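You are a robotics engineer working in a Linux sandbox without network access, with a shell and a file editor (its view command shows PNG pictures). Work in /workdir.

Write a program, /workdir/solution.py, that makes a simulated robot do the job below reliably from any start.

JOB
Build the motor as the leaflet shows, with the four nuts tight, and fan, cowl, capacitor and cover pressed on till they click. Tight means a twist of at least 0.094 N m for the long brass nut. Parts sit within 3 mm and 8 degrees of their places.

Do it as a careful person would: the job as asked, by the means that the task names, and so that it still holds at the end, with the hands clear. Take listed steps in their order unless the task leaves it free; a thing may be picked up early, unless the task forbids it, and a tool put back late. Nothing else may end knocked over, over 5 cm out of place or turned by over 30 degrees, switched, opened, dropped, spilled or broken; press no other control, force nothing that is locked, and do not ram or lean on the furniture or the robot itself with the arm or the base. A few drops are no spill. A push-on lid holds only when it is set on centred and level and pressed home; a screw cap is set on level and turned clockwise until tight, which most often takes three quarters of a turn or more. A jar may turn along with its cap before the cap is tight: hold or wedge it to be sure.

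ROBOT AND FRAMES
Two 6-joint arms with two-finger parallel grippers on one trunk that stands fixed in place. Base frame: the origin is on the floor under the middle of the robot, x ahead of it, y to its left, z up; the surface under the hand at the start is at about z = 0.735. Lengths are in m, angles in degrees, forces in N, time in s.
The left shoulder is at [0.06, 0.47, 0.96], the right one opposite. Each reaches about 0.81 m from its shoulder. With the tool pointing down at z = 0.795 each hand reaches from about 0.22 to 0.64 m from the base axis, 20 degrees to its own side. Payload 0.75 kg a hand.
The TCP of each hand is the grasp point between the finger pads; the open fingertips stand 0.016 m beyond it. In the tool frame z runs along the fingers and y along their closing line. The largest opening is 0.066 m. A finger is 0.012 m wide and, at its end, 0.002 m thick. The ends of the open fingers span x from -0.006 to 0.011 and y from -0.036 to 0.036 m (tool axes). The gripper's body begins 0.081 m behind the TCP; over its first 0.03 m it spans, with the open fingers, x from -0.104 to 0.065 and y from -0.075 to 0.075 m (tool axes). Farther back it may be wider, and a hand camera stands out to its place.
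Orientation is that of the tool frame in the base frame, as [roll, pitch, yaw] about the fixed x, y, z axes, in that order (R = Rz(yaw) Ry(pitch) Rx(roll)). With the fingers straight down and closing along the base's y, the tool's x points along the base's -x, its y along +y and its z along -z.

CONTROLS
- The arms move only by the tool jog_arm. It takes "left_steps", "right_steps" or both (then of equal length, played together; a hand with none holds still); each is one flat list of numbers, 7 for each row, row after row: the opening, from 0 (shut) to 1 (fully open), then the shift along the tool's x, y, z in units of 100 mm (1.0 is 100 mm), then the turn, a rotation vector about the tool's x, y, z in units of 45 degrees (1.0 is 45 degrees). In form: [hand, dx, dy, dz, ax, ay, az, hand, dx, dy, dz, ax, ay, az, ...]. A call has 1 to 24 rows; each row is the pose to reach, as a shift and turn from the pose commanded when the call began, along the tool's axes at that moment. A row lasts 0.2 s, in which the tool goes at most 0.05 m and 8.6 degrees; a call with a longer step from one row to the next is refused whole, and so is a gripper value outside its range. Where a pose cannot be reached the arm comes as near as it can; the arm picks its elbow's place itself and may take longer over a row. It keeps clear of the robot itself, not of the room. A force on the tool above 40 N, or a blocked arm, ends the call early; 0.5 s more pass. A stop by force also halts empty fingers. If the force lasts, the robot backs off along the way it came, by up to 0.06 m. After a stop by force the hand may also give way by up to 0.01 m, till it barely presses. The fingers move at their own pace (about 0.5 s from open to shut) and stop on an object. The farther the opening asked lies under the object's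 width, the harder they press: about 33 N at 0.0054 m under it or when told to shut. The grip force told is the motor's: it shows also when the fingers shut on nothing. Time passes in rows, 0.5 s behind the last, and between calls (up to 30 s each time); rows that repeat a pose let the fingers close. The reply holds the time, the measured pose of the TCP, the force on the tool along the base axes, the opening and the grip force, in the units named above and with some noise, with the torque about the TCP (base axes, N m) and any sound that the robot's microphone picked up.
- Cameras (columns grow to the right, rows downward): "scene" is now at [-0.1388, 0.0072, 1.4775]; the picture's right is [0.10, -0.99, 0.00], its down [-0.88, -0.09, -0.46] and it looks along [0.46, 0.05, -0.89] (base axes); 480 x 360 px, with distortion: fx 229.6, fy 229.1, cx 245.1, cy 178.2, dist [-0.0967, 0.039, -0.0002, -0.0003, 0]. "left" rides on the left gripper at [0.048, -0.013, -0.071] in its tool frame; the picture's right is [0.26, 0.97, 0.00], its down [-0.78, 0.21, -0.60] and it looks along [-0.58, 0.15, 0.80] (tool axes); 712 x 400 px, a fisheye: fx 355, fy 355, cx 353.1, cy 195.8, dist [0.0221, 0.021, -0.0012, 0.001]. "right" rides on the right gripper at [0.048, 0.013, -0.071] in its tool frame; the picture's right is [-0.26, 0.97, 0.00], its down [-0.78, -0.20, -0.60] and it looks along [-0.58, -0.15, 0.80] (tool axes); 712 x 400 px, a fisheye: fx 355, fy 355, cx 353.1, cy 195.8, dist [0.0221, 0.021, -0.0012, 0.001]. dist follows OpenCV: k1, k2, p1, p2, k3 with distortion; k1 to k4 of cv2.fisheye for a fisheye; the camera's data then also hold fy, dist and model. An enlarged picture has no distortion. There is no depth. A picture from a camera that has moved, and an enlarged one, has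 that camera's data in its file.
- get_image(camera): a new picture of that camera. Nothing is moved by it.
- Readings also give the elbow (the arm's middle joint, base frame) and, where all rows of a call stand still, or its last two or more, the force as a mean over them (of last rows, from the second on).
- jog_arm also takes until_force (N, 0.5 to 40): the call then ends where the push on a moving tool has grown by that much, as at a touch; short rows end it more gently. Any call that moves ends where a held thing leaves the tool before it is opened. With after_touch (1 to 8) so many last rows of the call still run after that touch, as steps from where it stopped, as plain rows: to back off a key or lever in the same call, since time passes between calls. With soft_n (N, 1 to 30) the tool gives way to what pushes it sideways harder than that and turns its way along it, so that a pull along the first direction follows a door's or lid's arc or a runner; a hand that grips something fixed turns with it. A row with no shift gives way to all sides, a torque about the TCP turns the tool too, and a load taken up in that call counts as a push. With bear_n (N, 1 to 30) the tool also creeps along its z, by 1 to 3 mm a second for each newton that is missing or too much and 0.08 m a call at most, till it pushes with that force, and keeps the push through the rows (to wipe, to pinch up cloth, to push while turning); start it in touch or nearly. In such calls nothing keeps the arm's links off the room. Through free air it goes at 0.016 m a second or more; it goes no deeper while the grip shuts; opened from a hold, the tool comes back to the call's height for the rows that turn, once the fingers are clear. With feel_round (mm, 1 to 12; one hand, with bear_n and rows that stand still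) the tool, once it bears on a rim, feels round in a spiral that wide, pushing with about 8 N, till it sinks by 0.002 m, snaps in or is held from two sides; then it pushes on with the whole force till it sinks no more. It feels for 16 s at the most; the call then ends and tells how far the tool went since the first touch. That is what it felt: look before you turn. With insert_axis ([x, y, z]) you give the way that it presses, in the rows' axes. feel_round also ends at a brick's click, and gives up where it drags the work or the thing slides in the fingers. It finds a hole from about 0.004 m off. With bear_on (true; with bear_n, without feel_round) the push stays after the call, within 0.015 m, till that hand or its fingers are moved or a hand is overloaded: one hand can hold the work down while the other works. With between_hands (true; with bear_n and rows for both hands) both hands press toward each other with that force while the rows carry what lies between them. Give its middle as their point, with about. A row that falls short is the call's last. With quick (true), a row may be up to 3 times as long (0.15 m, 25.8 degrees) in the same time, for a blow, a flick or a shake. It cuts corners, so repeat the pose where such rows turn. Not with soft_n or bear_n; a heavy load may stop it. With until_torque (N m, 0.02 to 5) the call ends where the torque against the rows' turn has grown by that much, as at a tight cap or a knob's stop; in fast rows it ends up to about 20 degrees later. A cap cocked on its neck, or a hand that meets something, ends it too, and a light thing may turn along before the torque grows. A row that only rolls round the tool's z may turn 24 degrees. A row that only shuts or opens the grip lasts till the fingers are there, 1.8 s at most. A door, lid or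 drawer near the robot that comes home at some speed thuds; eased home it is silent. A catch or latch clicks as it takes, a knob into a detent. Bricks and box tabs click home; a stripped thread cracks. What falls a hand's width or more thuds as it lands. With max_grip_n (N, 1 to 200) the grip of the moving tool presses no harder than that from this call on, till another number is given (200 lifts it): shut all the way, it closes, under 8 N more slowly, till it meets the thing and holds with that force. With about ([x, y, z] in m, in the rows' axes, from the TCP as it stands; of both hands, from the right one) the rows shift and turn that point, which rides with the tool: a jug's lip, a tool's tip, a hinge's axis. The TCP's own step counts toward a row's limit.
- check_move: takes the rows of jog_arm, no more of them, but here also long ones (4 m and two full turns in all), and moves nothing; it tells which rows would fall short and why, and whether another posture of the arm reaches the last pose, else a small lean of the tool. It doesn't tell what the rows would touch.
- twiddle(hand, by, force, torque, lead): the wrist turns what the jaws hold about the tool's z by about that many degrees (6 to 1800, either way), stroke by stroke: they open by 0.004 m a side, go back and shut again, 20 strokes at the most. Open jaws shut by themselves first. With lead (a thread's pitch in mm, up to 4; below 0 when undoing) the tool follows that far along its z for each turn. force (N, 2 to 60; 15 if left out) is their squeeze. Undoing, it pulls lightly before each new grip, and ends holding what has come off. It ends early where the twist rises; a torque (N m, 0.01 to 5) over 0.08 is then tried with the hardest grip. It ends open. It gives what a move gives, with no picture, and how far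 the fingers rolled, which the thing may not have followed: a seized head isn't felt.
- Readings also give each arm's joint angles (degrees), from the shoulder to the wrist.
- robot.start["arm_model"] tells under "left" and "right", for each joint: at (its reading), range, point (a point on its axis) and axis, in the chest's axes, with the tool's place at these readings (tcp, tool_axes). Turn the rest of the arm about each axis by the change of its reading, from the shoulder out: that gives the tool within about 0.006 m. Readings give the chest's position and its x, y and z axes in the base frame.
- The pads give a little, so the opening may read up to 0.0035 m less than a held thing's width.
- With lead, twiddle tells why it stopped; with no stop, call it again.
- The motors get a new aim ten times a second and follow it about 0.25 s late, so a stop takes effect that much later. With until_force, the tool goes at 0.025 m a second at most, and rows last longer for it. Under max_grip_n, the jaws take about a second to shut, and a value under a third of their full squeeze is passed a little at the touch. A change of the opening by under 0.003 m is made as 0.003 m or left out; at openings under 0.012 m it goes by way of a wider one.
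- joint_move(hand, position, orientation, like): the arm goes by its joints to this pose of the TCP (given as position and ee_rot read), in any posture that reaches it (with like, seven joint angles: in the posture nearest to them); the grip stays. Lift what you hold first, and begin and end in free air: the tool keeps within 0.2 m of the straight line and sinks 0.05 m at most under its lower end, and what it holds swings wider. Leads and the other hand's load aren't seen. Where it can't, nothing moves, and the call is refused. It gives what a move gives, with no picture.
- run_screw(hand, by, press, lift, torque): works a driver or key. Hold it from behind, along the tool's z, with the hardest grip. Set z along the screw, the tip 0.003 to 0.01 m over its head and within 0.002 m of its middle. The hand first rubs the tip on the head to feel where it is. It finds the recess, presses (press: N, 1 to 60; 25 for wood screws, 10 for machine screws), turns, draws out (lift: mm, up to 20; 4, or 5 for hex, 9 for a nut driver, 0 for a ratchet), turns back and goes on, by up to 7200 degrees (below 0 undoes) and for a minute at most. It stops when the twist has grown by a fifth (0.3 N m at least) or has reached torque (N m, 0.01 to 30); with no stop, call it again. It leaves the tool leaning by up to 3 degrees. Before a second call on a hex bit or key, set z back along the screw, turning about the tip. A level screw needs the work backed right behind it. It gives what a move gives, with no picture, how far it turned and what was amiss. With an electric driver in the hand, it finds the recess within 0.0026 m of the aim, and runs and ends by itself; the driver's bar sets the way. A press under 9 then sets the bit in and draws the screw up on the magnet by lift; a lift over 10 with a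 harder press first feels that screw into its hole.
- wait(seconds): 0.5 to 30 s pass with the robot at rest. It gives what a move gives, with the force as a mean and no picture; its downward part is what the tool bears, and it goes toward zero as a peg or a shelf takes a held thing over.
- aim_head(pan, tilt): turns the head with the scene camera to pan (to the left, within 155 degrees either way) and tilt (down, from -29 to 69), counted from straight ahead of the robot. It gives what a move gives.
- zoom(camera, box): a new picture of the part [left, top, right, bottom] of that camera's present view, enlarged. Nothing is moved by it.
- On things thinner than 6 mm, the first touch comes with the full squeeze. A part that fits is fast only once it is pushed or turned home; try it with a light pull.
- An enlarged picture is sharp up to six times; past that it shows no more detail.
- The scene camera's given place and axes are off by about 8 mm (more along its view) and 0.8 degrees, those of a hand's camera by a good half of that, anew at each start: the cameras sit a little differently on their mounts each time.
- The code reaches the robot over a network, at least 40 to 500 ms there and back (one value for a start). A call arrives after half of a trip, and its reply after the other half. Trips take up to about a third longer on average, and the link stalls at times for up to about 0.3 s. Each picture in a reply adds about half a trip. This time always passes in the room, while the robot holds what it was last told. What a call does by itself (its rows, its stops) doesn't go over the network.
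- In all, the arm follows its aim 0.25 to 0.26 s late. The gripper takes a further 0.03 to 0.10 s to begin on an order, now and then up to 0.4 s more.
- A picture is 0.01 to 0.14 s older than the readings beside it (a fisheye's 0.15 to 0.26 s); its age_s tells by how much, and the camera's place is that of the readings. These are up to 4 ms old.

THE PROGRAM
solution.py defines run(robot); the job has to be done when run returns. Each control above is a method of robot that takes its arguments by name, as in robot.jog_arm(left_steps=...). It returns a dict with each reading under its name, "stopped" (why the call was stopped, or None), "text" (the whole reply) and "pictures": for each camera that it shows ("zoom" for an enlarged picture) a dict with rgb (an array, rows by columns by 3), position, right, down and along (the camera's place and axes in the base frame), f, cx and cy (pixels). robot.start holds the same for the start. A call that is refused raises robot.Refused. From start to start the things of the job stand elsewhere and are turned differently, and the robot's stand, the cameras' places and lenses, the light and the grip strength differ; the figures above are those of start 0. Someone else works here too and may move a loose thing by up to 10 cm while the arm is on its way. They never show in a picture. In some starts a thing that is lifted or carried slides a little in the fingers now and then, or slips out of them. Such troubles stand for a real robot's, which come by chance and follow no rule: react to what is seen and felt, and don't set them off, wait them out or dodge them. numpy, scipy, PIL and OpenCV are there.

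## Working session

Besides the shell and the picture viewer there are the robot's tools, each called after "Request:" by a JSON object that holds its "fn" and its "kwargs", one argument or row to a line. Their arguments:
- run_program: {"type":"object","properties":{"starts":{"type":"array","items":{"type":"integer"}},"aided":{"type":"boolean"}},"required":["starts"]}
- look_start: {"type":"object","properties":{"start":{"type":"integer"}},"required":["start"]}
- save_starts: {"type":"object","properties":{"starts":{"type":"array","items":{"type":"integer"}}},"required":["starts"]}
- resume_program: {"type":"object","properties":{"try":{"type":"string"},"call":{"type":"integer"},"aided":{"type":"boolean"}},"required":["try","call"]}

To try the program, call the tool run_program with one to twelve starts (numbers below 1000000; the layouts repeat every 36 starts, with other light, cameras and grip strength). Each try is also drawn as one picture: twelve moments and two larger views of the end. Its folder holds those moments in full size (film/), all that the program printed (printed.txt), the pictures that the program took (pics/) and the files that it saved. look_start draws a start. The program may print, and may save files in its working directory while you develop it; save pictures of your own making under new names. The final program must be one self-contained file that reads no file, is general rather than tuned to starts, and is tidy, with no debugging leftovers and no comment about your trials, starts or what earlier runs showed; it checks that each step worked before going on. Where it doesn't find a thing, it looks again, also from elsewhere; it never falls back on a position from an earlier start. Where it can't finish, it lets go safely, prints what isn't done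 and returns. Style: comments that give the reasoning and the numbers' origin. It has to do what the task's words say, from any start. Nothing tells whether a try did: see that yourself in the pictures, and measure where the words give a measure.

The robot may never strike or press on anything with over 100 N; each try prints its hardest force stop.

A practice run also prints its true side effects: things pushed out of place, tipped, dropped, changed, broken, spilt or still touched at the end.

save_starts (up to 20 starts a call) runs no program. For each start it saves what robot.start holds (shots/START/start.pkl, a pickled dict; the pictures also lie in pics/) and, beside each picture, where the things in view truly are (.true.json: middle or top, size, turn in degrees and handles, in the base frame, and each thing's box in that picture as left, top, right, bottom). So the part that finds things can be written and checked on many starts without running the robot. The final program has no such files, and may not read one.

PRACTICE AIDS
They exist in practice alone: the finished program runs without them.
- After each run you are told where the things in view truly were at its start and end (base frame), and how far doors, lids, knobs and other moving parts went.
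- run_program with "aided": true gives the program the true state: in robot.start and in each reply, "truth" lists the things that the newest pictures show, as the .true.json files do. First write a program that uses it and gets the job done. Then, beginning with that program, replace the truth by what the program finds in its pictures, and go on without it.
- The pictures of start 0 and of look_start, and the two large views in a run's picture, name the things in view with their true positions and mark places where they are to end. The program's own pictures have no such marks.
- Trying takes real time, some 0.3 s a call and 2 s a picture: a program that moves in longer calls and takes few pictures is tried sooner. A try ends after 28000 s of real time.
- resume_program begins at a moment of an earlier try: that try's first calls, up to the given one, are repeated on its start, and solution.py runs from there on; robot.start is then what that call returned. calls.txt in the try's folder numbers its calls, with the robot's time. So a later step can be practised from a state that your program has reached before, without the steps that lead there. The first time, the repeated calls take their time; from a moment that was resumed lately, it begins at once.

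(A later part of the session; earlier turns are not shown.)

```bash
cd /workdir; cat src/m9_a_fit.py
```

```text
# ---------------------------------------------------------------- taking parts up and putting them in

HOVER = 28 * MM  # how far above its work a hand waits and looks


class Fitter(Workshop):
    """Takes parts up and puts them in. A hand's `plan` tells how it holds its load and where that is to go."""

    def inspect(self, arm, part, T=None):
        """Look at a part; if there is room and a clear sight, from just where the tool will go in to take it at T."""
        before = None if T is None else backed(T, LOOK_FROM)
        handy = (T is not None and self.bench.room(apply(before, hand_points(arm.JAWS))) > 8 * MM
                 and hidden_share(self.bench, part, (before @ arm.eye)[:3, 3]) < 0.25)
        q = arm.posture(before) if handy else viewpoint(self.bench, arm, part)
        if q is None:
            raise Trouble(f"the {arm.side} hand cannot look at the {part.kind.name}")
        self.look_from(arm, q)
        self.locate(arm, part)

    def grip(self, plan, T, way):
        """Close the hand on a part, with the tool at T, coming from the direction `way`."""
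        arm, part, grasp = plan.arm, plan.part, plan.grasp
        before = shifted(T, 0.9 * MM * way)  # while the jaws shut, the hand creeps on by about a millimetre
        arm.close_in(before, grasp.pad, way, 1.1 * MM, depth_counts=1)
        short = (apply(arm.tool, grasp.pad) - apply(before, grasp.pad)) @ way
        if short > 0.8 * MM:  # the jaws would slide off a low part's edge
            arm.run_along(before, way, (0, -min(short / MM, 1.5)))
        if 0 < grasp.height < 1 * MM:  # for a thin ring on the tray, the fingertips have to be right down
            arm.bear(grasp.pad, 2)
        arm.set_jaws(0, max_grip_n=part.kind.squeeze)
        print("   grip", d6(difference(inverse(T) @ arm.tool, np.eye(4))), "width %.1f force %.1f" % (arm.width / MM, arm.reading("finger_force")))  # DEV
        if not grasp.least - 4 * MM < arm.width < grasp.width + 4 * MM:  # the pads give by up to 3.5 mm
            raise Trouble(f"the fingers missed the {part.kind.name}")
        slip = inverse(arm.tool) @ T
        slip[1, 3] -= apply(slip, grasp.pad)[1]  # the jaws centre it between them
        arm.load, arm.plan, arm.held, arm.gripped = part, plan, slip @ inverse(grasp.tool), arm.width

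    def take(self, plan):
        """Grip a loose part and lift it out."""
        arm, grasp = plan.arm, plan.grasp
        T = plan.pick
        way = UP if plan.from_above else -T[:3, 2]
        self.park(self.other(arm))
        self.shape_hand(arm, grasp.wide)
        off = np.linalg.norm(apply(arm.tool, grasp.pad) - apply(T, grasp.pad) - 40 * MM * way)
        if off > 15 * MM or arm.tool[:3, 1] @ T[:3, 1] < 0.98:  # the hand has looked from elsewhere
            self.move(arm, arm.posture(shifted(T, 30 * MM * way)))
        self.grip(plan, T, way)
        T = arm.tool
        if plan.drag.any():
            arm.glide(shifted(T, 12 * MM * UP), 6 * MM)
            arm.glide(shifted(T, plan.drag + 15 * MM * UP), 10 * MM)
        arm.glide(shifted(T, plan.drag + 30 * MM * UP), 6 * MM, hold=1)

    def sight_load(self, plan, at_motor=True):
        """Measure how the load sits in the fingers; returns how far that is from what was thought."""
        arm, part, kind = plan.arm, plan.part, plan.part.kind
        expected = part.pose = arm.tool @ arm.held
        views, doubt = self.views_of(part, self.eyes if at_motor else [arm], at_motor), spread(1.5, 1.5, 2, 2)
        slid = [seek(view, kind.shape, [expected], 7 * MM, 0.6 * MM, level=False)[0] for view in views]
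        T, agree = self.measure(part, views, doubt, [expected] + slid)
        if agree < 0.6:  # it may have swung about the line between the pads
            pad = arm.tool @ pose(plan.grasp.pad)
            swung = [pad @ pose(R=rot_y(a * DEG)) @ inverse(pad) @ expected for a in range(-45, 46, 5)]
            slid = [seek(view, kind.shape, swung, 10 * MM, 0.6 * MM, level=False)[0] for view in views]
            T, agree = self.measure(part, views, doubt, [T] + slid)
        if agree > 0.35:
            part.pose, arm.held = T, inverse(arm.tool) @ T
        plan.grasp = copy.copy(plan.grasp)
        plan.grasp.tool = inverse(arm.held)
        return departure(kind, part.pose, expected)

    def plan_load(self, arm, goal, afresh=False):
        """Where to take the load, as it truly sits in the fingers: on as planned if possible, else to a free spot."""
        old, part = arm.plan, arm.load
        moved = self.sight_load(old, at_motor=False)

        def plan_to(target):
            return plan_placing(self.bench, arm, part, old.grasp, target)

        plan = Plan(np.inf) if afresh else plan_to(old.goal) or (old if moved < 3 * MM else Plan(np.inf))
        for onward in (goal if goal and goal.kind is part.kind else None, None):
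            plan = plan or plan_via_spot(self.bench, self.arms, part, onward, plan_to)
        arm.plan = plan or plan_putting_down(self.bench, arm, old.grasp)
        return arm.plan

    def fetch(self, goal, afresh):
        """Get a part for a goal into a hand in such a way that it can be put there; returns the plan for that.

        With `afresh`, a part that is already held is set down and taken anew.
        """
        seen, good_enough = [], 8
        for _ in range(18):
            for arm in self.arms:
                if arm.load:
                    self.bench.daring = 0.0
                    plan = self.plan_load(arm, goal, afresh)
                    print("  carry", describe(plan))  # DEV
                    if plan.goal is goal:
                        return plan
                    self.set_aside(plan)
                    seen, good_enough = [], good_enough + 4
            parts, afresh = self.bench.loose(goal.kind), False
            plan = (plan_job(self.bench, self.arms, [part for part, _ in seen[-1:] if part in parts], goal, good_enough)
                    or plan_job(self.bench, self.arms, parts, goal, good_enough))
            if plan: print("  plan t=%.0f" % self.link.readings["time_s"], describe(plan))  # DEV
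            unseen = [part for part in parts if all(part is not other for other, _ in seen)]
            if (plan.part, plan.arm) in seen:
                self.take(plan)
            elif plan:
                self.inspect(plan.arm, plan.part, None if plan.from_above else plan.pick)
                seen.append((plan.part, plan.arm))
            elif unseen:  # that there is no grasp may be due to a badly known pose
                seen.append((unseen[0], self.by_reach(unseen[0].middle)[0]))
                self.inspect(*seen[-1][::-1])
            elif parts and self.bench.daring < 5 * MM:
                self.bench.daring += 3 * MM
            else:
                break
        raise Trouble(f"no {goal.kind.name} is to be {'had' if self.bench.loose(goal.kind) else 'seen'}")

    def height(self, plan):
        """The height of the part's foot, going by the hand."""
        return (apply(plan.arm.tool, plan.grasp.pad) - apply(plan.tool(0), plan.grasp.pad))[2]

    def sink(self, plan, T, floor, course=None):
        """Go straight down from T, where a fine approach has ended, till the part's foot is at the height `floor`;
        returns whether it got there. It ends early where the hand is held up, or the foot veers from above `course`."""
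        arm = plan.arm
        top = now = self.height(plan)
        gone, free, plan.trail = 0.0, arm.borne, []
        while now - floor > 0.6 * MM:
            # The arm gives about 1 mm for 1.7 N, so 6 mm at a time cannot build up much force unnoticed.
            step = np.clip(now - floor + 0.5 * MM, 2 * MM, 6 * MM)
            arm.run_along(T, -UP, np.linspace(gone, gone + step, 4) / MM)
            gone, before, now = gone + step, now, self.height(plan)
            print("    sink", apply(inverse(self.bench.base) @ arm.tool @ inverse(plan.grasp.tool), np.zeros(3)) / MM, "short %.1f" % ((gone - top + now) / MM), arm.reading("contact_force"))  # DEV
            plan.trail.append((arm.tool @ inverse(plan.grasp.tool))[:3, 3])
            veers = course is not None and np.linalg.norm((plan.trail[-1] - course)[:2]) > 1.4 * MM
            if veers and now - floor > 0.6 * MM:
                return False
            free = min(free, arm.borne)
            if before - now > 0.6 * step:
                top = now + gone
            elif gone - (top - now) > (3 if arm.borne > free + 4 else 6.5) * MM:
                return False
        return True

    def let_go(self, plan):
        """Open the jaws just enough, and rise."""
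        arm = plan.arm
        arm.load = None
        arm.set_jaws(plan.grasp.loose)
        self.link.call("wait", seconds=0.5)
        arm.glide(shifted(arm.tool, 25 * MM * UP), 6 * MM, hold=1)

    def set_aside(self, plan):
        """Set the load down on a free spot."""
        arm, spot = plan.arm, plan.goal
        self.park(self.other(arm))
        self.move(arm, arm.posture(plan.tool(spot.clear)))
        self.sight_load(plan, at_motor=False)
        T = plan.tool(4 * MM)
        arm.close_in(T, plan.grasp.pad, within=3 * MM)
        self.sink(plan, T, -2 * MM)
        arm.bear(plan.grasp.pad, 0)
        plan.part.pose = spot.rest(plan.R)
        self.let_go(plan)

    def bring(self, plan, z, sweep=0.0):
        """Take the hand to a little above where it has its part at the height z, and the other hand to watch."""
        arm, part, goal = plan.arm, plan.part, plan.goal
        above = plan.tool(max(goal.clear, z + HOVER))
        q = arm.posture(above)
        if self.meets_other(arm, q) or self.meets_other(arm, arm.posture(plan.tool(z, sweep))):
            self.park(self.other(arm))
        self.move(arm, q)
        self.track_motor(arm)
        if goal.clear > z + HOVER + 8 * MM:
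            arm.glide(plan.tool(z + HOVER), 8 * MM)
        if arm.load:
            part.pose = goal.pose(z, plan.R)
        self.watch(arm, part, [plan.tool(z), plan.tool(z, sweep), plan.tool(goal.home, sweep / 2), above])

    def lean_of(self, goal):
        """How far the top of the part at a goal stands beside its place."""
        if goal is None or self.gap(goal) is None:
            return np.zeros(3)
        return (apply(goal.part.pose, goal.kind.height * UP) - goal.pose(0)[:3, 3]) * [1, 1, 0]

    def ease_in(self, plan, T):
        """Go down from T with a thin ring, which gives way in the fingers so easily that only the cameras can tell
        whether it enters; returns whether it has."""
        part, goal, gone = plan.part, plan.goal, 0.0
        for _ in range(3):
            step = self.height(plan) - goal.release
            plan.arm.run_along(T, -UP, np.linspace(gone, gone + step, 4) / MM)
            gone, slid = gone + step, self.sight_load(plan)
            # A tilted washer still falls down its rod, but a tilted bearing jams in its seat.
            if (np.linalg.norm((part.pose - goal.pose(0))[:2, 3]) > 1.5 * MM
                    or part.kind is BEARING and tilt_of(part.pose) > 5 * DEG):
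                return False
            if part.pose[2, 3] < goal.caught or slid > 1.2 * MM:
                break
        return part.pose[2, 3] < goal.caught

    def lower(self, plan):
        """Lower the load into its place, as far as it goes without force."""
        arm, part, goal = plan.arm, plan.part, plan.goal
        nudges = itertools.cycle(np.array([(0, 0, 0), (1, 0, 0), (-1, 0, 0), (0, 1, 0), (0, -1, 0)]) * MM)
        attitude, slid = plan.tool(0)[:3, :3], self.sight_load(plan)
        aim, nudge, lead = self.lean_of(goal.onto), np.zeros(3), np.zeros(3)
        for attempt in range(9):
            if slid > 4 * MM or np.linalg.norm(rot_vector(plan.tool(0)[:3, :3] @ attitude.T)) > 6 * DEG:
                raise Trouble(f"the {part.kind.name} has shifted in the fingers")
            T = shifted(plan.tool(max(goal.entry + 2.5 * MM, goal.release)), aim + nudge + lead)
            arm.close_in(T, arm.held[:3, 3])
            slid, target = self.sight_load(plan), goal.pose(0)[:3, 3] + aim + nudge
            if np.linalg.norm((part.pose[:3, 3] - target - lead)[:2]) > goal.within + 0.15 * attempt * MM:
                continue
            if goal.gently:
                if self.ease_in(plan, T):
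                    return
            else:
                # A part that can jam askew has to go down freely, unless that has failed again and again.
                wary = goal.jams < 90 * DEG and attempt < 6
                down = self.sink(plan, T, goal.release, target if wary else None)
                if goal.clicks and not down and goal.caught < self.height(plan) < goal.entry - 4 * MM:
                    arm.bear(plan.grasp.pad, 9)  # a push fit that is well inside only rubs
                if down or self.height(plan) < goal.caught and not wary:
                    if goal.release == goal.home or not down:
                        arm.bear(plan.grasp.pad, 0)
                    return
                # Where the joints' friction has led the foot astray on the first step down, it will do so again.
                # If it is held up for no such reason, the aim is tried a little to each side.
                veer = (plan.trail[0] - target) * [1, 1, 0]
                if np.linalg.norm(veer) > 1.3 * MM:
                    lead = np.clip(lead - 0.7 * veer, -2.5 * MM, 2.5 * MM)
                else:
                    nudge = next(nudges)
            arm.glide(shifted(T, (HOVER - 2.5 * MM) * UP), 6 * MM)
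            slid, aim = self.sight_load(plan), self.lean_of(goal.onto)
        raise Trouble(f"the {part.kind.name} does not go in")

    def insert(self, plan):
        """Carry the load to its place, lower it in and let it go."""
        part, goal = plan.part, plan.goal
        self.bring(plan, goal.entry)
        self.link.clicked = self.link.thudded = False
        try:
            self.lower(plan)
        except Trouble as trouble:
            if plan.arm.load:
                raise
            self.link.report(trouble)  # right over its place, so it may well have fallen in
        part.pose = goal.pose(np.clip(self.height(plan), goal.home, max(goal.entry, goal.release)), plan.R)
        goal.part, goal.plan, part.fitted = part, plan, True
        self.let_go(plan)

    def gap(self, goal):
        """How far the part that has been let go at a goal stands above its place; None if it is not seen there."""
        part, kind, before = goal.part, goal.kind, goal.part.pose
        if not self.eyes:
            self.gather_round(part)
        R, top = rot_z(yaw_of(inverse(goal.site) @ before)), max(before[2, 3], goal.home) + 3 * MM
        guesses = [goal.pose(z, R @ rot_z(spin))
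                   for z in np.linspace(goal.home, top, 2 + int((top - goal.home) / (2.5 * MM)))
                   for spin in (turns(kind, 2.5 * MM) if kind in (NUT, FAN) else [0])]
        part.pose = goal.pose((before[2, 3] + goal.home) / 2)
        views = self.views_of(part, self.eyes)
        part.pose = goal.pose(before[2, 3] if kind is NUT else goal.home)
        T, agree = self.measure(part, views, spread(0.6, 2, 3, 8), guesses)
        if kind is FAN and agree < 0.55:  # its short bore lets it hang askew on the shaft's tip
            guesses = [goal.site @ pose((goal.release + z * MM) * UP, tipped(tilt * DEG, toward * DEG) @ rot_z(spin))
                       for z in (-1, 2) for tilt in range(10, 43, 8) for toward in range(0, 360, 30)
                       for spin in turns(kind, 4 * MM)]
            T, agree = self.measure(part, views, spread(2, 3, 6, 10), [T] + likeliest(views, kind.shape, guesses))
        # The shield's bare lug looks half like a washer.
        there = (agree > (0.6 if kind is WASHER else 0.48) and np.linalg.norm((T - goal.pose(0))[:2, 3]) < 3.5 * MM
                 and T[2, 3] > goal.home - 1.5 * MM)
        part.pose = T if there else before
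        return T[2, 3] - goal.home + kind.radius * max(0, tilt_of(T) - 2 * DEG) if there else None

    def reach_for(self, goal, grasp_at, sweep=0.0):
        """Bring an empty hand to above the part that stands at a goal; returns the plan."""
        z = max(goal.part.pose[2, 3], goal.home)
        for heights in ([z, goal.home], [z]):
            plans = [plan_touch(self.bench, [arm], goal, grasp_at, heights, sweep) for arm in self.arms]
            plan = min(plans, key=lambda plan: plan.cost - 0.5 * (plan.arm in self.eyes[:1]))
            if plan:
                print("  touch t=%.0f" % self.link.readings["time_s"], describe(plan))  # DEV
                self.shape_hand(plan.arm, plan.grasp.loose)
                self.bring(plan, z, sweep)
                return plan
        raise Trouble(f"no hand can get at the {goal.kind.name} on the motor")

    def tamp(self, goal, width, most):
        """Press on a part's top with the fingertips, harder and harder, up to `most` newtons or a click."""
        askew, rise = (inverse(goal.site) @ goal.part.pose)[:2, 2], goal.kind.radius * np.sin(tilt_of(goal.part.pose))
        if tilt_of(goal.part.pose) > goal.jams:  # it is only levelled, by a press on its high side
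            goal, width, most = copy.copy(goal), 0, 10 if goal.clicks else most
            goal.at = goal.at - 0.55 * goal.kind.radius * unit(askew)
        plan = self.reach_for(goal, lambda lean: Tamp(goal.kind, lean, width))
        arm, pad, force = plan.arm, plan.grasp.pad, 6.0
        T = plan.tool(max(goal.part.pose[2, 3], goal.home) + rise + 3.5 * MM)
        arm.close_in(T, pad, within=0.9 * MM)
        self.sink(plan, T, goal.home - 1 * MM)
        for _ in range(9):
            arm.bear(pad, force)
            print("    press %.0f" % force, (apply(arm.tool, pad) - apply(plan.tool(goal.home), pad)) / MM, arm.reading("contact_force"))  # DEV
            aside = np.linalg.norm((apply(arm.tool, pad) - apply(T, pad))[:2])
            astray = self.height(plan) < goal.home - 3 * MM or aside > 5 * MM
            if self.link.clicked or astray or arm.borne > most - 1.5:
                break
            force = min(force + np.clip(most - arm.borne, 2, 6), most + 5)
        arm.bear(pad, 0)
        arm.glide(shifted(arm.tool, 25 * MM * UP), 6 * MM, hold=1)
        self.shape_hand(arm, max(width, 30 * MM))

    def strayed(self, kind):
        """Has the part of this kind that was just fitted left its place? Then one more has to lie on the bench."""
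        known, self.bench.spare = self.bench.loose(kind), kind
        try:
            self.survey()
        finally:
            self.bench.spare = None
        for part in self.bench.loose(kind):
            if self.bench.missing(kind) < 0 and part not in known:
                try:
                    self.inspect(self.by_reach(part.middle)[0], part)
                except Trouble:
                    self.bench.parts.remove(part)
        return self.bench.missing(kind) < 0

    def seat(self, goal):
        """See to it that the part which has been let go at a goal is home."""
        # Push fits go home under 24 N at most, and the force reading is off by some newtons; the others only slide.
        presses = list(zip(itertools.cycle(goal.tamps), (31, 35, 35, 35, 35) if goal.clicks else (12, 20)))
        while not (goal.clicks and self.link.clicked):
            gap, fell, self.link.thudded = self.gap(goal), self.link.thudded, False
            # Thin rings are hard to make out in their places, and come to no harm by a press; other parts may topple.
            doubtful = fell or gap is None and not (presses and goal.kind.height < 9 * MM)
            if fell and gap is None or doubtful and self.strayed(goal.kind):
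                self.bench.parts.remove(goal.part)
                goal.part = None
                raise Trouble(f"the {goal.kind.name} has not stayed in its place")
            if doubtful:  # the search has taken the hands away, so this look is from elsewhere
                gap = self.gap(goal)
            if not goal.clicks and gap is not None and gap < goal.slack:
                break
            if presses:
                width, force = presses.pop(0)
                self.tamp(goal, width * MM, force)
            elif goal.clicks or (gap or 0) > 2.6 * MM:
                goal.stuck = True
                raise Trouble(f"the {goal.kind.name} is stuck short of its place")
            else:
                break
        for done in filter(None, (goal, goal.onto)):
            z = done.part.pose[2, 3] if done.kind is NUT else done.home
            R = done.plan.R if done.fold else rot_z(yaw_of(inverse(done.site) @ done.part.pose))
            done.part.pose = done.pose(z, R)

    def extract(self, goal):
        """Take a stuck part out again, the way that it went in."""
        plan, part = goal.plan, goal.part
        arm, z, goal.stuck = plan.arm, part.pose[2, 3], False
        self.shape_hand(arm, plan.grasp.loose)
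        self.bring(plan, z)
        self.grip(plan, plan.tool(z), UP)
        arm.load, free = None, arm.borne
        arm.glide(shifted(arm.tool, 6 * MM * UP), 2 * MM)
        if free - arm.borne > part.kind.weight + 8:
            arm.bear(plan.grasp.pad, 0)
            raise Trouble(f"the {goal.kind.name} does not come out with a light pull")
        arm.load, goal.part, part.fitted = part, None, False
        arm.glide(plan.tool(goal.entry + HOVER), 4 * MM)

    def free_hands(self):
        """Open the jaws that hold no load, and draw both hands out of the work."""
        self.bench.daring = 0.0
        for arm in self.arms:
            if not arm.load and arm.opening == 0:
                arm.set_jaws(arm.width + 6 * MM)
                self.link.call("wait", seconds=0.5)
            self.withdraw(arm, self.bulk(arm))

    def persist(self, work):
        """Do a piece of work; after a mishap get the hands clear, look at the bench and try again."""
        for attempt in range(8):
            try:
                if attempt:
                    self.free_hands()
                    if not any(arm.load for arm in self.arms):
                        self.survey()
                return work(attempt)
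            except MISHAPS as mishap:
                self.link.report(mishap)
                last = mishap
        raise last

    def put_in(self, goal, attempt):
        """Get a part home at a goal, from whatever state an earlier attempt has left."""
        if goal.stuck:
            self.extract(goal)
        if goal.part is None:
            self.insert(self.fetch(goal, afresh=attempt % 3 == 2 and goal.kind is not ROTOR))  # which cannot stand
        self.seat(goal)

    def stand_down(self):
        """Set down what is held, and draw both hands back."""
        self.free_hands()
        for arm in self.arms:
            if arm.load:
                self.set_aside(self.plan_load(arm, None, afresh=True))
        self.park_both()
```

```bash
cd /workdir; cat src/m9_b_job.py src/m8_look.py
```

```text
# ---------------------------------------------------------------- the nuts

FLAT = 60 * DEG
LEAD = 1 * MM / 6  # what a nut sinks for each flat: the M6 thread has a pitch of 1 mm


class Mechanic(Fitter):
    """Also runs the nuts down, a flat at a time: over the motor a hand has to lean, so its wrist cannot spin them."""

    def stroke(self, plan, z, shift, steps):
        """Grip the nut anew at the height z and turn it on while the hand goes by `shift`; returns whether it resisted.

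        A nut that resists wedges the jaws apart. For that its corners need the grip force (about 33 N) times a flat's
        length (7.45 mm): some 0.25 N m, well over the 0.094 N m that are asked for. The turn is made in several
        `steps`, so that it stops there: once past the corners, the jaws would twist the nut back.
        """
        arm = plan.arm
        path = [arm.posture(shifted(plan.tool(z, share * FLAT), plan.trim * UP + shift * min(1, 3 * share)))
                for share in np.linspace(0, 1, 9)]
        back = arm.aims_for(path[:plan.turned][::-1] or path[:1], path[plan.turned])
        aims = [arm.aim] + back + back[-1:] * 2
        arm.drive(aims, [plan.grasp.loose / arm.JAWS] * (len(aims) - 1) + [0], max_grip_n=NUT.squeeze)
        narrowest, plan.turned, too_high = arm.width, 0, self.height(plan) - z
        plan.trim = np.clip(plan.trim - 0.6 * too_high, -9 * MM, 9 * MM)  # an arm sags more or less than reckoned
        if not 10 * MM < narrowest < 16 * MM:
            if too_high > 4 * MM and plan.trim > -9 * MM:  # the jaws have shut above the nut; the next stroke is lower
                return False
            raise Trouble("the fingers missed the nut")
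        widths = [narrowest]  # DEV
        for aims in np.array_split(arm.aims_for(path[1:], path[0]), steps):
            arm.drive(aims)
            plan.turned += len(aims)
            widths.append(arm.width)  # DEV
            if arm.width > narrowest + 0.45 * MM:
                break
            narrowest = min(narrowest, arm.width)
        print("    stroke z %.1f" % (z / MM),  np.array(widths) / MM, (apply(arm.tool, plan.grasp.pad) - apply(plan.tool(z), plan.grasp.pad)) / MM, arm.reading("contact_force"), "trim %.1f" % (plan.trim / MM))  # DEV
        return arm.width > narrowest + 0.45 * MM

    def nut_height(self, goal, expected):
        """The height of a nut's foot as the cameras see it, or else as expected."""
        goal.part.pose = goal.pose(expected, rot_z(yaw_of(inverse(goal.site) @ goal.part.pose)))
        return expected if self.gap(goal) is None else goal.part.pose[2, 3]

    def run_down(self, goal, snug=False):
        """Turn a nut till it is tight, or if only `snug` till it is nearly down; returns how many strokes that took."""
        def wrench(lean):
            grasp = Grasp(NUT, 0, lean, 12.9 * MM, 0, NUT.grip)
            grasp.loose = grasp.width + 8 * MM  # the corners pass with 3 mm to spare on each side
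            return grasp

        plan = self.reach_for(goal, wrench, FLAT)
        z, strokes, stalled = self.nut_height(goal, goal.part.pose[2, 3]), 0, 0
        plan.arm.close_in(plan.tool(z), plan.grasp.pad, within=0.8 * MM)
        tight, plan.trim = False, plan.arm.offset[2]
        while not tight and not (snug and z < goal.home + 0.75 * MM):
            near = z < goal.home + 1.1 * MM and not snug
            count = 8 if near else int(np.clip(round((z - goal.home - (0.6 if snug else 0.9) * MM) / LEAD), 1, 12))
            # The arm's friction makes each stroke nudge the motor the same way, so the hand leans against its drift.
            start, drift = z, self.bench.base[:3, 3]
            pull = -unit(drift) * np.clip(0.6 * (np.linalg.norm(drift) - 1.5 * MM), 0, 2 * MM)
            for _ in range(count):
                # Till the thread has caught, the hand bears on it with a few newtons.
                starting = z > goal.home + 4 * MM and (stalled or strokes < 4)
                shift = -2 * MM * UP if starting else pull - LEAD * UP
                tight = self.stroke(plan, z, shift, 4 if near or stalled else 1)
                strokes, z = strokes + 1, max(z - LEAD, goal.home)
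                if tight:
                    break
            self.track_motor(plan.arm)
            seen = self.nut_height(goal, z)
            stalled = stalled + 1 if near or seen > z + 0.6 * (start - z) + 0.3 * MM else 0
            z = seen if stalled else (z + seen) / 2
            goal.part.pose[2, 3] = z
            if z > goal.home + 2.6 * MM and (stalled > 1 or stalled and tight):
                goal.stuck = True
                raise Trouble("a nut does not run down its rod")
            tight &= z < goal.home + 2.6 * MM
            if stalled > 3 and not tight:
                raise Trouble("a nut does not get tight")
        self.let_go(plan)
        return strokes

    def screw_on(self, goal, attempt, snug=False):
        """Set a nut on its rod, unless it is there, and run it down; returns how many strokes that took."""
        if goal.stuck or goal.part is None or attempt:
            self.put_in(goal, attempt)
        return self.run_down(goal, snug)

    def fit_nuts(self, goals):
        """Fit the four nuts, crosswise.

        A nut that is tightened alone tips the end shield over the stator's rim. So the first one waits just above its
        washer till the opposite one is tight. Then all are gone over, till four in a row no longer turn.
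        """
        first, opposite, *others = goals
        self.persist(lambda attempt: self.screw_on(first, attempt, snug=True))
        firm = 0
        for goal in [opposite, first, *others] * 4:
            strokes = self.persist(lambda attempt: self.screw_on(goal, attempt))
            print("nut done in", strokes, "strokes t=%.0f" % self.link.readings["time_s"])  # DEV
            firm = firm + 1 if strokes <= 1 else 1
            if firm == 4:
                break


# ---------------------------------------------------------------- the job

def leaflet(site):
    """The leaflet's steps after the base, each as its name and its goals.

    The heights add up from the base's and the parts' sizes. The shaft's tip stands at 144 mm and the rods' at 132 mm,
    so a part is clear of them at 172 or 160 mm; before the rotor is in, 147 mm will do.
    """
    rods = [rectangle(ROD, ROD, 0)[k][:2] for k in (0, 2, 1, 3)]
    rotor = Goal(site, ROTOR, (0, 0), 147, 59, 17.3, 17.3, caught=45, slack=2.5, tamps=[0])
    return [
        ("wave spring", [Goal(site, SPRING, (0, 0), 147, 53, 56.5, 41.9, slack=3, tamps=[17])]),
        ("lower bearing", [Goal(site, BEARING, (0, 0), 147, 51.2, 48, 43.3, tamps=[15], gently=True, jams=4)]),
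        ("stator", [Goal(site, STATOR, (0, 0), 147, 46.75, 41.65, 41.65, slack=2.2, tamps=[55])]),
        ("rotor", [rotor]),
        ("upper bearing", [Goal(site, BEARING, (0, 0), 172, 144, 103.3, 103.3, tamps=[15], onto=rotor)]),
        ("top end shield", [Goal(site, SHIELD, (0, 0), 165, 135, 103.6, 103.6, caught=124, fold=4, tamps=[30])]),
        # A held washer would catch in the thread, so it is let go as soon as the rod's tip is through it.
        ("washers", [Goal(site, WASHER, rod, 160, 131.9, 129.8, 119.5, within=0.6, caught=131.2, slack=2, tamps=[8.5],
                          gently=True) for rod in rods]),
        ("nuts", [Goal(site, NUT, rod, 160, 131.9, 127.6, 121.65, slack=8, tamps=[0]) for rod in rods]),
        ("slinger ring", [Goal(site, SLINGER, (0, 0), 172, 143.5, 127.4, 127.4, slack=1.5, tamps=[12.5])]),
        ("fan", [Goal(site, FAN, (0, 0), 172, 143.5, 138, 133.2, caught=142, tamps=[0], clicks=True, jams=18)]),
        ("cowl", [Goal(site, COWL, (0, 0), 172, 147, 121, 119.65, tamps=[20, 55], clicks=True)]),
        ("cover", [Goal(site, COVER, BOX, 64, 34, 30, 27.6, caught=31.5, fold=2, tamps=[20], clicks=True)]),
        ("capacitor", [Goal(site, CAPACITOR, CUP, 58, 27.85, 13, 7.8, caught=18, tamps=[8], clicks=True)])]


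def set_up(robot):
    """A mechanic who has found the motor base and measured the arms on it, or None."""
    for _ in range(3):
        try:
            return Mechanic(robot)
        except MISHAPS as mishap:
            print(mishap)
    return None


def run(robot):
    mechanic = set_up(robot)
    if mechanic is None:
        print("Nothing is done: the robot has not found its bearings at the bench.")
        return
    steps = leaflet(mechanic.bench.base)
    try:
        mechanic.persist(lambda attempt: attempt or mechanic.survey())  # a further attempt begins with a survey anyway
        while steps:
            name, goals = steps[0]
            if goals[0].kind is NUT:
                mechanic.fit_nuts(goals)
            else:
                for goal in goals:
                    mechanic.persist(lambda attempt: mechanic.put_in(goal, attempt))
            mechanic.link.report(f"{name} fitted")
            steps.pop(0)
    except MISHAPS as mishap:
        print(f"Not done: {', '.join(name for name, _ in steps)} ({mishap}).")
    try:
        mechanic.persist(lambda attempt: mechanic.stand_down())
    except MISHAPS as mishap:
        print(f"The hands are not clear: {mishap}.")
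# ---------------------------------------------------------------- moving and looking about the bench

FINE = np.array([2, 1.5, 1, 0.7, 0.5, 0.4]) * MM  # how far edges are sought, round by round
WIDE = np.r_[4 * MM, 3 * MM, FINE]
AREA = Kind("patch of the bench", Shape().ring(30, 0).ring(60, 0).ring(90, 0), None, 140, 0, 0, [])


def departure(kind, A, B):
    """How far apart a part's axis lies in two poses."""
    ends = np.outer([0, max(kind.height, kind.radius)], UP)
    return np.linalg.norm(apply(A, ends) - apply(B, ends), axis=1).max()


class Workshop:
    """Both arms and all cameras at the bench."""

    def __init__(self, robot):
        self.link = Link(robot)
        self.arms = [Arm(self.link, side) for side in ("left", "right")]
        for arm in self.arms:
            arm.jump(rest_joints(arm.side))
        self.head = Head(self.link)
        for arm in self.arms:
            calibrate(arm, self.head.stand)
        left, right = (arm.geometry.shoulder for arm in self.arms)
        R = rot_z(np.arctan2(right[0] - left[0], left[1] - right[1]))
        self.bench = Bench(pose((left + right - R @ (SHOULDER["left"] + SHOULDER["right"])) / 2, R))
        self.sought = []  # missing parts, where they were last seen
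        self.doubted = set()  # kinds of part that were not where the head camera saw them
        self.looked_from = {}  # for patches of the bench, the eye's place at the last search there
        self.eyes = []  # the arms whose cameras have the work in view

    def other(self, arm):
        return self.arms[1] if arm is self.arms[0] else self.arms[0]

    def by_reach(self, point):
        return sorted(self.arms, key=lambda arm: np.linalg.norm(arm.geometry.shoulder - point))

    @staticmethod
    def bulk(arm):
        """Points on a hand and its load, in the tool frame."""
        return np.vstack([hand_points(arm.width)] + ([apply(arm.held, arm.load.kind.hull)] if arm.load else []))

    def withdraw(self, arm, points):
        """Draw a hand out of a tight spot, slowly and straight: upward, or else along its fingers."""
        start, options = arm.tool, []

        def room(shift):
            return self.bench.room(apply(shifted(start, shift), points), [arm.load])

        if room(0) > 7 * MM:
            return
        for way in (UP, unit(UP - start[:3, 2]), -start[:3, 2]):
            rooms = [room(10 * MM * way)]
            while rooms[-1] < 12 * MM and len(rooms) < 15:
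                rooms.append(room(10 * MM * (len(rooms) + 1) * way))
            options.append((min(rooms), 10 * MM * len(rooms) * way))
            if min(rooms) > min(room(0), 2 * MM) - 1 * MM:
                break
        arm.glide(shifted(start, max(options, key=lambda option: option[0])[1]), 8 * MM)

    def shape_hand(self, arm, width):
        """Open or shut an empty hand, once there is room for that."""
        if abs(arm.opening * arm.JAWS - width) > 1 * MM:
            self.withdraw(arm, np.vstack([hand_points(w) for w in np.linspace(arm.width, width, 4)]))
            arm.set_jaws(width)

    def move(self, arm, q):
        """Take an arm to the joint angles q by a clear way."""
        self.eyes = [eye for eye in self.eyes if eye is not arm]
        self.withdraw(arm, self.bulk(arm))
        vias = route(self.bench, arm, q, self.bulk(arm), self.other(arm))
        for via in vias:
            arm.swing(via, hold=2 * (via is vias[-1]))
        if arm.load:
            arm.load.pose = arm.tool @ arm.held

    def park(self, arm):
        rest = rest_joints(arm.side)
        if np.abs(arm.q - rest).max() > 6 * DEG:
            self.move(arm, rest)
        if not arm.in_step:
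            arm.jump(rest)
        if not arm.load:
            self.shape_hand(arm, arm.JAWS)

    def meets_other(self, arm, q):
        """Would the arm pass close by the other one on its way to the joint angles q?"""
        return not passes(arm, arm.q, q, arm_balls(self.other(arm)))

    def park_both(self):
        for arm in sorted(self.arms, key=lambda arm: self.meets_other(arm, rest_joints(arm.side))):
            self.park(arm)

    def look_from(self, arm, q):
        self.park(self.other(arm))
        self.shape_hand(arm, arm.JAWS)
        self.move(arm, q)

    def view(self, arm, at, size):
        """An enlarged picture from a hand's camera, in which the other hand may hide things."""
        view, other = arm.look(at, size), self.other(arm)
        view.blockers.append((hand_solids(other.width), other.tool))
        return view

    def survey(self):
        """Find the loose parts anew: with the head camera, then whatever that misses with the hands' cameras."""
        bench = self.bench
        self.park_both()
        placed = [part for part in bench.parts if part.fitted or any(part is arm.load for arm in self.arms)]
        believed = [part for part in bench.parts if part not in placed] + self.sought
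        nested = [Part(kind, pose(np.array(at) * MM)) for kind, at in NESTS]
        nested = [part for part in nested
                  if all(np.linalg.norm(part.middle - other.middle) > 8 * MM for other in believed)]
        bench.parts = list(placed)
        hints = Search(bench, self.head.views()).run(believed + nested, 0.45)
        doubtful = [part for part in bench.parts if part not in placed and part.kind in self.doubted]
        bench.parts = [part for part in bench.parts if part not in doubtful]
        areas = [Part(AREA, pose(np.array([x, y, 0]) * MM)) for y in (330, 110, -110, -330) for x in (-100, 80)]
        lost = [part.middle for part in believed if bench.missing(part.kind) and part not in bench.parts]
        areas.sort(key=lambda area: min([np.linalg.norm(area.middle - middle) for middle in lost], default=0))
        targets = doubtful + hints + areas
        try:
            while targets and any(map(bench.missing, KIT)):
                bench.ceiling = max(kind.height for kind in KIT if bench.missing(kind))
                target = targets.pop(0)
                if target.kind is AREA:
                    targets[:0] = self.search_at(target)[:2]
                elif (bench.missing(target.kind)
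                      and all(np.linalg.norm(target.middle - part.middle) > 8 * MM for part in bench.parts)):
                    self.search_at(target)
        finally:
            bench.ceiling = TABLE
            self.sought = [part for part in believed if bench.missing(part.kind) and part not in bench.parts]
        print("survey: missing", [kind.name for kind in KIT if bench.missing(kind)], [(p.kind.name[:5], (p.pose[:3, 3] / MM).round().astype(int).tolist(), round(tilt_of(p.pose) / DEG)) for p in bench.loose()])  # DEV

    def search_at(self, target):
        """Look for missing parts about a target, from another side than the last time; returns the doubtful finds."""
        patch = (target.kind, *np.round(target.middle[:2] / 0.05))
        for arm in self.by_reach(target.middle):
            q = None if arm.load else viewpoint(self.bench, arm, target, beside=self.looked_from.get(patch))
            if q is not None:
                self.looked_from[patch] = (arm.geometry.tool(q) @ arm.eye)[:3, 3]
                try:
                    self.look_from(arm, q)
                except Trouble as trouble:
                    self.link.report(trouble)
                    continue
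                view = self.view(arm, target.middle, max(0.14, 2 * target.kind.size + 0.06))
                self.link.robot.note("view", camera=view.camera, tool=view.tool, width=arm.width, kind=target.kind.name, T=target.pose)  # DEV
                print("  search", target.kind.name, target.middle / MM)  # DEV
                return Search(self.bench, [view], close=True).run([] if target.kind is AREA else [target], 0.4)
        return []

    def locate(self, arm, part):
        """Measure a loose part's pose from close by."""
        kind, before = part.kind, part.pose
        view = self.view(arm, part.middle, 2 * kind.size + 0.05)
        view.blockers += self.bench.solids([part]) + [(TRAY_SHAPE, np.eye(4))]
        self.link.robot.note("view", camera=view.camera, tool=view.tool, width=arm.width, kind=kind.name, T=before)  # DEV

        def best_of(guesses, handicap):
            fitted = [refine(view, kind, T, WIDE[1:]) for T in slide(view, kind, guesses, 14 * MM, 0.7 * MM)[:4]]
            return max([(agree - handicap, T) for T, agree in fitted], key=lambda found: found[0], default=(0, before))

        # A part in good sight has over 0.7 of its edges where its model has them, and a wrong pose seldom 0.4.
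        found = [best_of([before @ pose(R=rot_z(a)) for a in ([0] if lies(before) else turns(kind, 2 * MM))], 0)]
        if found[0][0] < 0.72:  # it may rest in another way than was thought, or be propped on something
            pixel = view.project(part.middle)
            found += [best_of(resting_poses(kind, view, pixel, 14 * MM, lying), 0.08) for lying in {False, kind.lies}]
            T, agree = fit([(view, kind.shape)], found[0][1], doubt_for(kind, before, spread(4, 3, 8, 8)), WIDE)
            found.append((agree - 0.12, T))
        if max(agree for agree, _ in found) < 0.55 and not kind.lies:
            found.append(best_of(propped_poses(kind, view, view.project(part.middle)), 0.12))
        agree, T = max(found, key=lambda option: option[0])
        if leans(T) and agree < 0.55:  # a tilt that is a little off can lay each edge on its neighbour
            rocked = [pose(T[:3, 3], tipped(tilt * DEG, toward * DEG) @ T[:3, :3]) for tilt in (2.5, 4)
                      for toward in range(0, 360, 45)]
            fitted = [refine(view, kind, X, FINE[2:]) for X in slide(view, kind, rocked, 3 * MM, 0.3 * MM)]
            agree, T = max([(agree, T)] + [(share - 0.12, X) for X, share in fitted], key=lambda option: option[0])
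        print("   locate", [round(a, 2) for a, _ in found], d6(difference(T, before)), "at", T[:3, 3] / MM, "tilt %.1f" % (tilt_of(T) / DEG))  # DEV
        self.link.robot.note("measure", cameras=[view.camera], kind=kind.name, T=T, agree=agree)  # DEV
        if agree < 0.42:
            self.doubted.add(kind)
            raise Trouble(f"the {kind.name} is not where it was")
        part.pose = T

    def find_motor(self, view, doubt, reaches, but=(), sought=0.0):
        """Where a view shows the motor against where it is thought to be, and the share of its edges that agree.

        With `sought`, it is first slid over the picture by up to so many metres.
        """
        hands, motor, X = view.blockers, self.bench.motor(but), np.eye(4)
        view.blockers = hands + [(part.kind.shape, part.pose)
                                 for part in self.bench.parts if not part.fitted or part in but]
        if sought:
            turned = [self.bench.base @ pose(R=rot_z(turn * DEG)) @ inverse(self.bench.base)
                      for turn in range(-12, 13, 3)]
            X, _ = seek(view, motor, turned, sought, max(1.2 * MM, sought / 40))
        found = fit([(view, motor)], X, doubt, reaches) if len(view.outline(motor, X)[0]) > 60 else (X, 0.0)
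        view.blockers = hands
        return found

    def track_motor(self, arm):
        """Follow the motor where it has crept to; shifts under 0.8 mm are as likely the arm's own error."""
        view, doubt = self.view(arm, apply(self.bench.base, 60 * MM * UP), 0.22), spread(3, 0.3, 0.1, 2)
        X, agree = self.find_motor(view, doubt, WIDE)
        if 0 < agree < 0.45:
            far, better = self.find_motor(view, doubt, WIDE, sought=25 * MM)
            print("   wide %.2f %.2f" % (agree, better), d6(difference(far, np.eye(4))))  # DEV
            if better > agree + 0.12:
                X, agree = far, better
        print("   track %.2f" % agree, d6(difference(X, np.eye(4))), "base", self.bench.base[:2, 3] / MM)  # DEV
        if agree > 0.42 and (np.linalg.norm(X[:2, 3]) > 0.8 * MM or abs(yaw_of(X)) > 0.5 * DEG):
            self.bench.shift_motor(pose(X[:3, 3] * [1, 1, 0], rot_z(yaw_of(X))))

    def watch(self, arm, part, poses):
        """Bring the free hand's camera to see a part from another side, clear of the arm at these tool poses."""
        other = self.other(arm)
        busy = np.vstack([arm_balls(arm)] + [arm_balls(arm, arm.geometry.joints(T)) for T in poses])
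        q = viewpoint(self.bench, other, part, [(hand_solids(arm.width), poses[0])], busy, (poses[0] @ arm.eye)[:3, 3])
        if q is None or self.meets_other(other, q):
            self.park(other)
        if q is not None and np.abs(q - other.q).max() > 4 * DEG:
            self.shape_hand(other, other.JAWS)
            self.move(other, q)
        self.eyes = [arm] if q is None else [arm, other]

    def gather_round(self, part):
        """Bring the cameras of both empty hands to a part on the motor."""
        for arm in self.by_reach(part.middle):
            q = viewpoint(self.bench, arm, part)
            if q is not None:
                self.look_from(arm, q)
                self.track_motor(arm)
                return self.watch(arm, part, [arm.tool])
        raise Trouble(f"no hand can look at the {part.kind.name}")

    def views_of(self, part, eyes, at_motor=True):
        """Enlarged pictures of a part. At the motor, each camera's pose is corrected by what it shows of that."""
        views = [self.view(eye, part.middle, 2 * max(part.kind.size + 12 * MM, 32 * MM)) for eye in eyes]
        for view, eye in zip(views, eyes):
            self.link.robot.note("view", camera=view.camera, tool=view.tool, width=eye.width, kind=part.kind.name, T=part.pose)  # DEV
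            if at_motor:
                X, agree = self.find_motor(view, spread(0.6, 0.6, 0.12, 0.12), FINE[1:], [part])
                crept, better = self.find_motor(view, spread(2.5, 0.6, 0.12, 1), WIDE, [part])
                print("    align %.2f %.2f" % (agree, better), (apply(X, part.middle) - part.middle) / MM, (apply(crept, part.middle) - part.middle) / MM)  # DEV
                if max(agree, better - 0.06) > 0.5:
                    view.camera = inverse(crept if better - 0.06 > agree else X) @ view.camera
            view.blockers += self.bench.solids([part])
        return views

    def measure(self, part, views, doubt, guesses):
        """The pose that fits views best, of those near the guesses, and the share of the part's edges that agree.

        Parallel edges can mimic each other, so the pose that was expected gets the benefit of a small doubt.
        """
        kind, items = part.kind, [(view, part.kind.shape) for view in views]
        fits = [fit(items, T, doubt_for(kind, T, doubt), FINE) for T in guesses]
        T, agree = max(fits, key=lambda found: found[1] - min(0.06, 20 * departure(kind, found[0], part.pose)))
        print("   measure %.2f" % agree, d6(difference(T, part.pose)), "at", apply(inverse(self.bench.base), T[:3, 3]) / MM, "tilt %.1f" % (tilt_of(T) / DEG))  # DEV
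        self.link.robot.note("measure", cameras=[v.camera for v in views], kind=kind.name, T=T, agree=agree)  # DEV
        return T, agree
```

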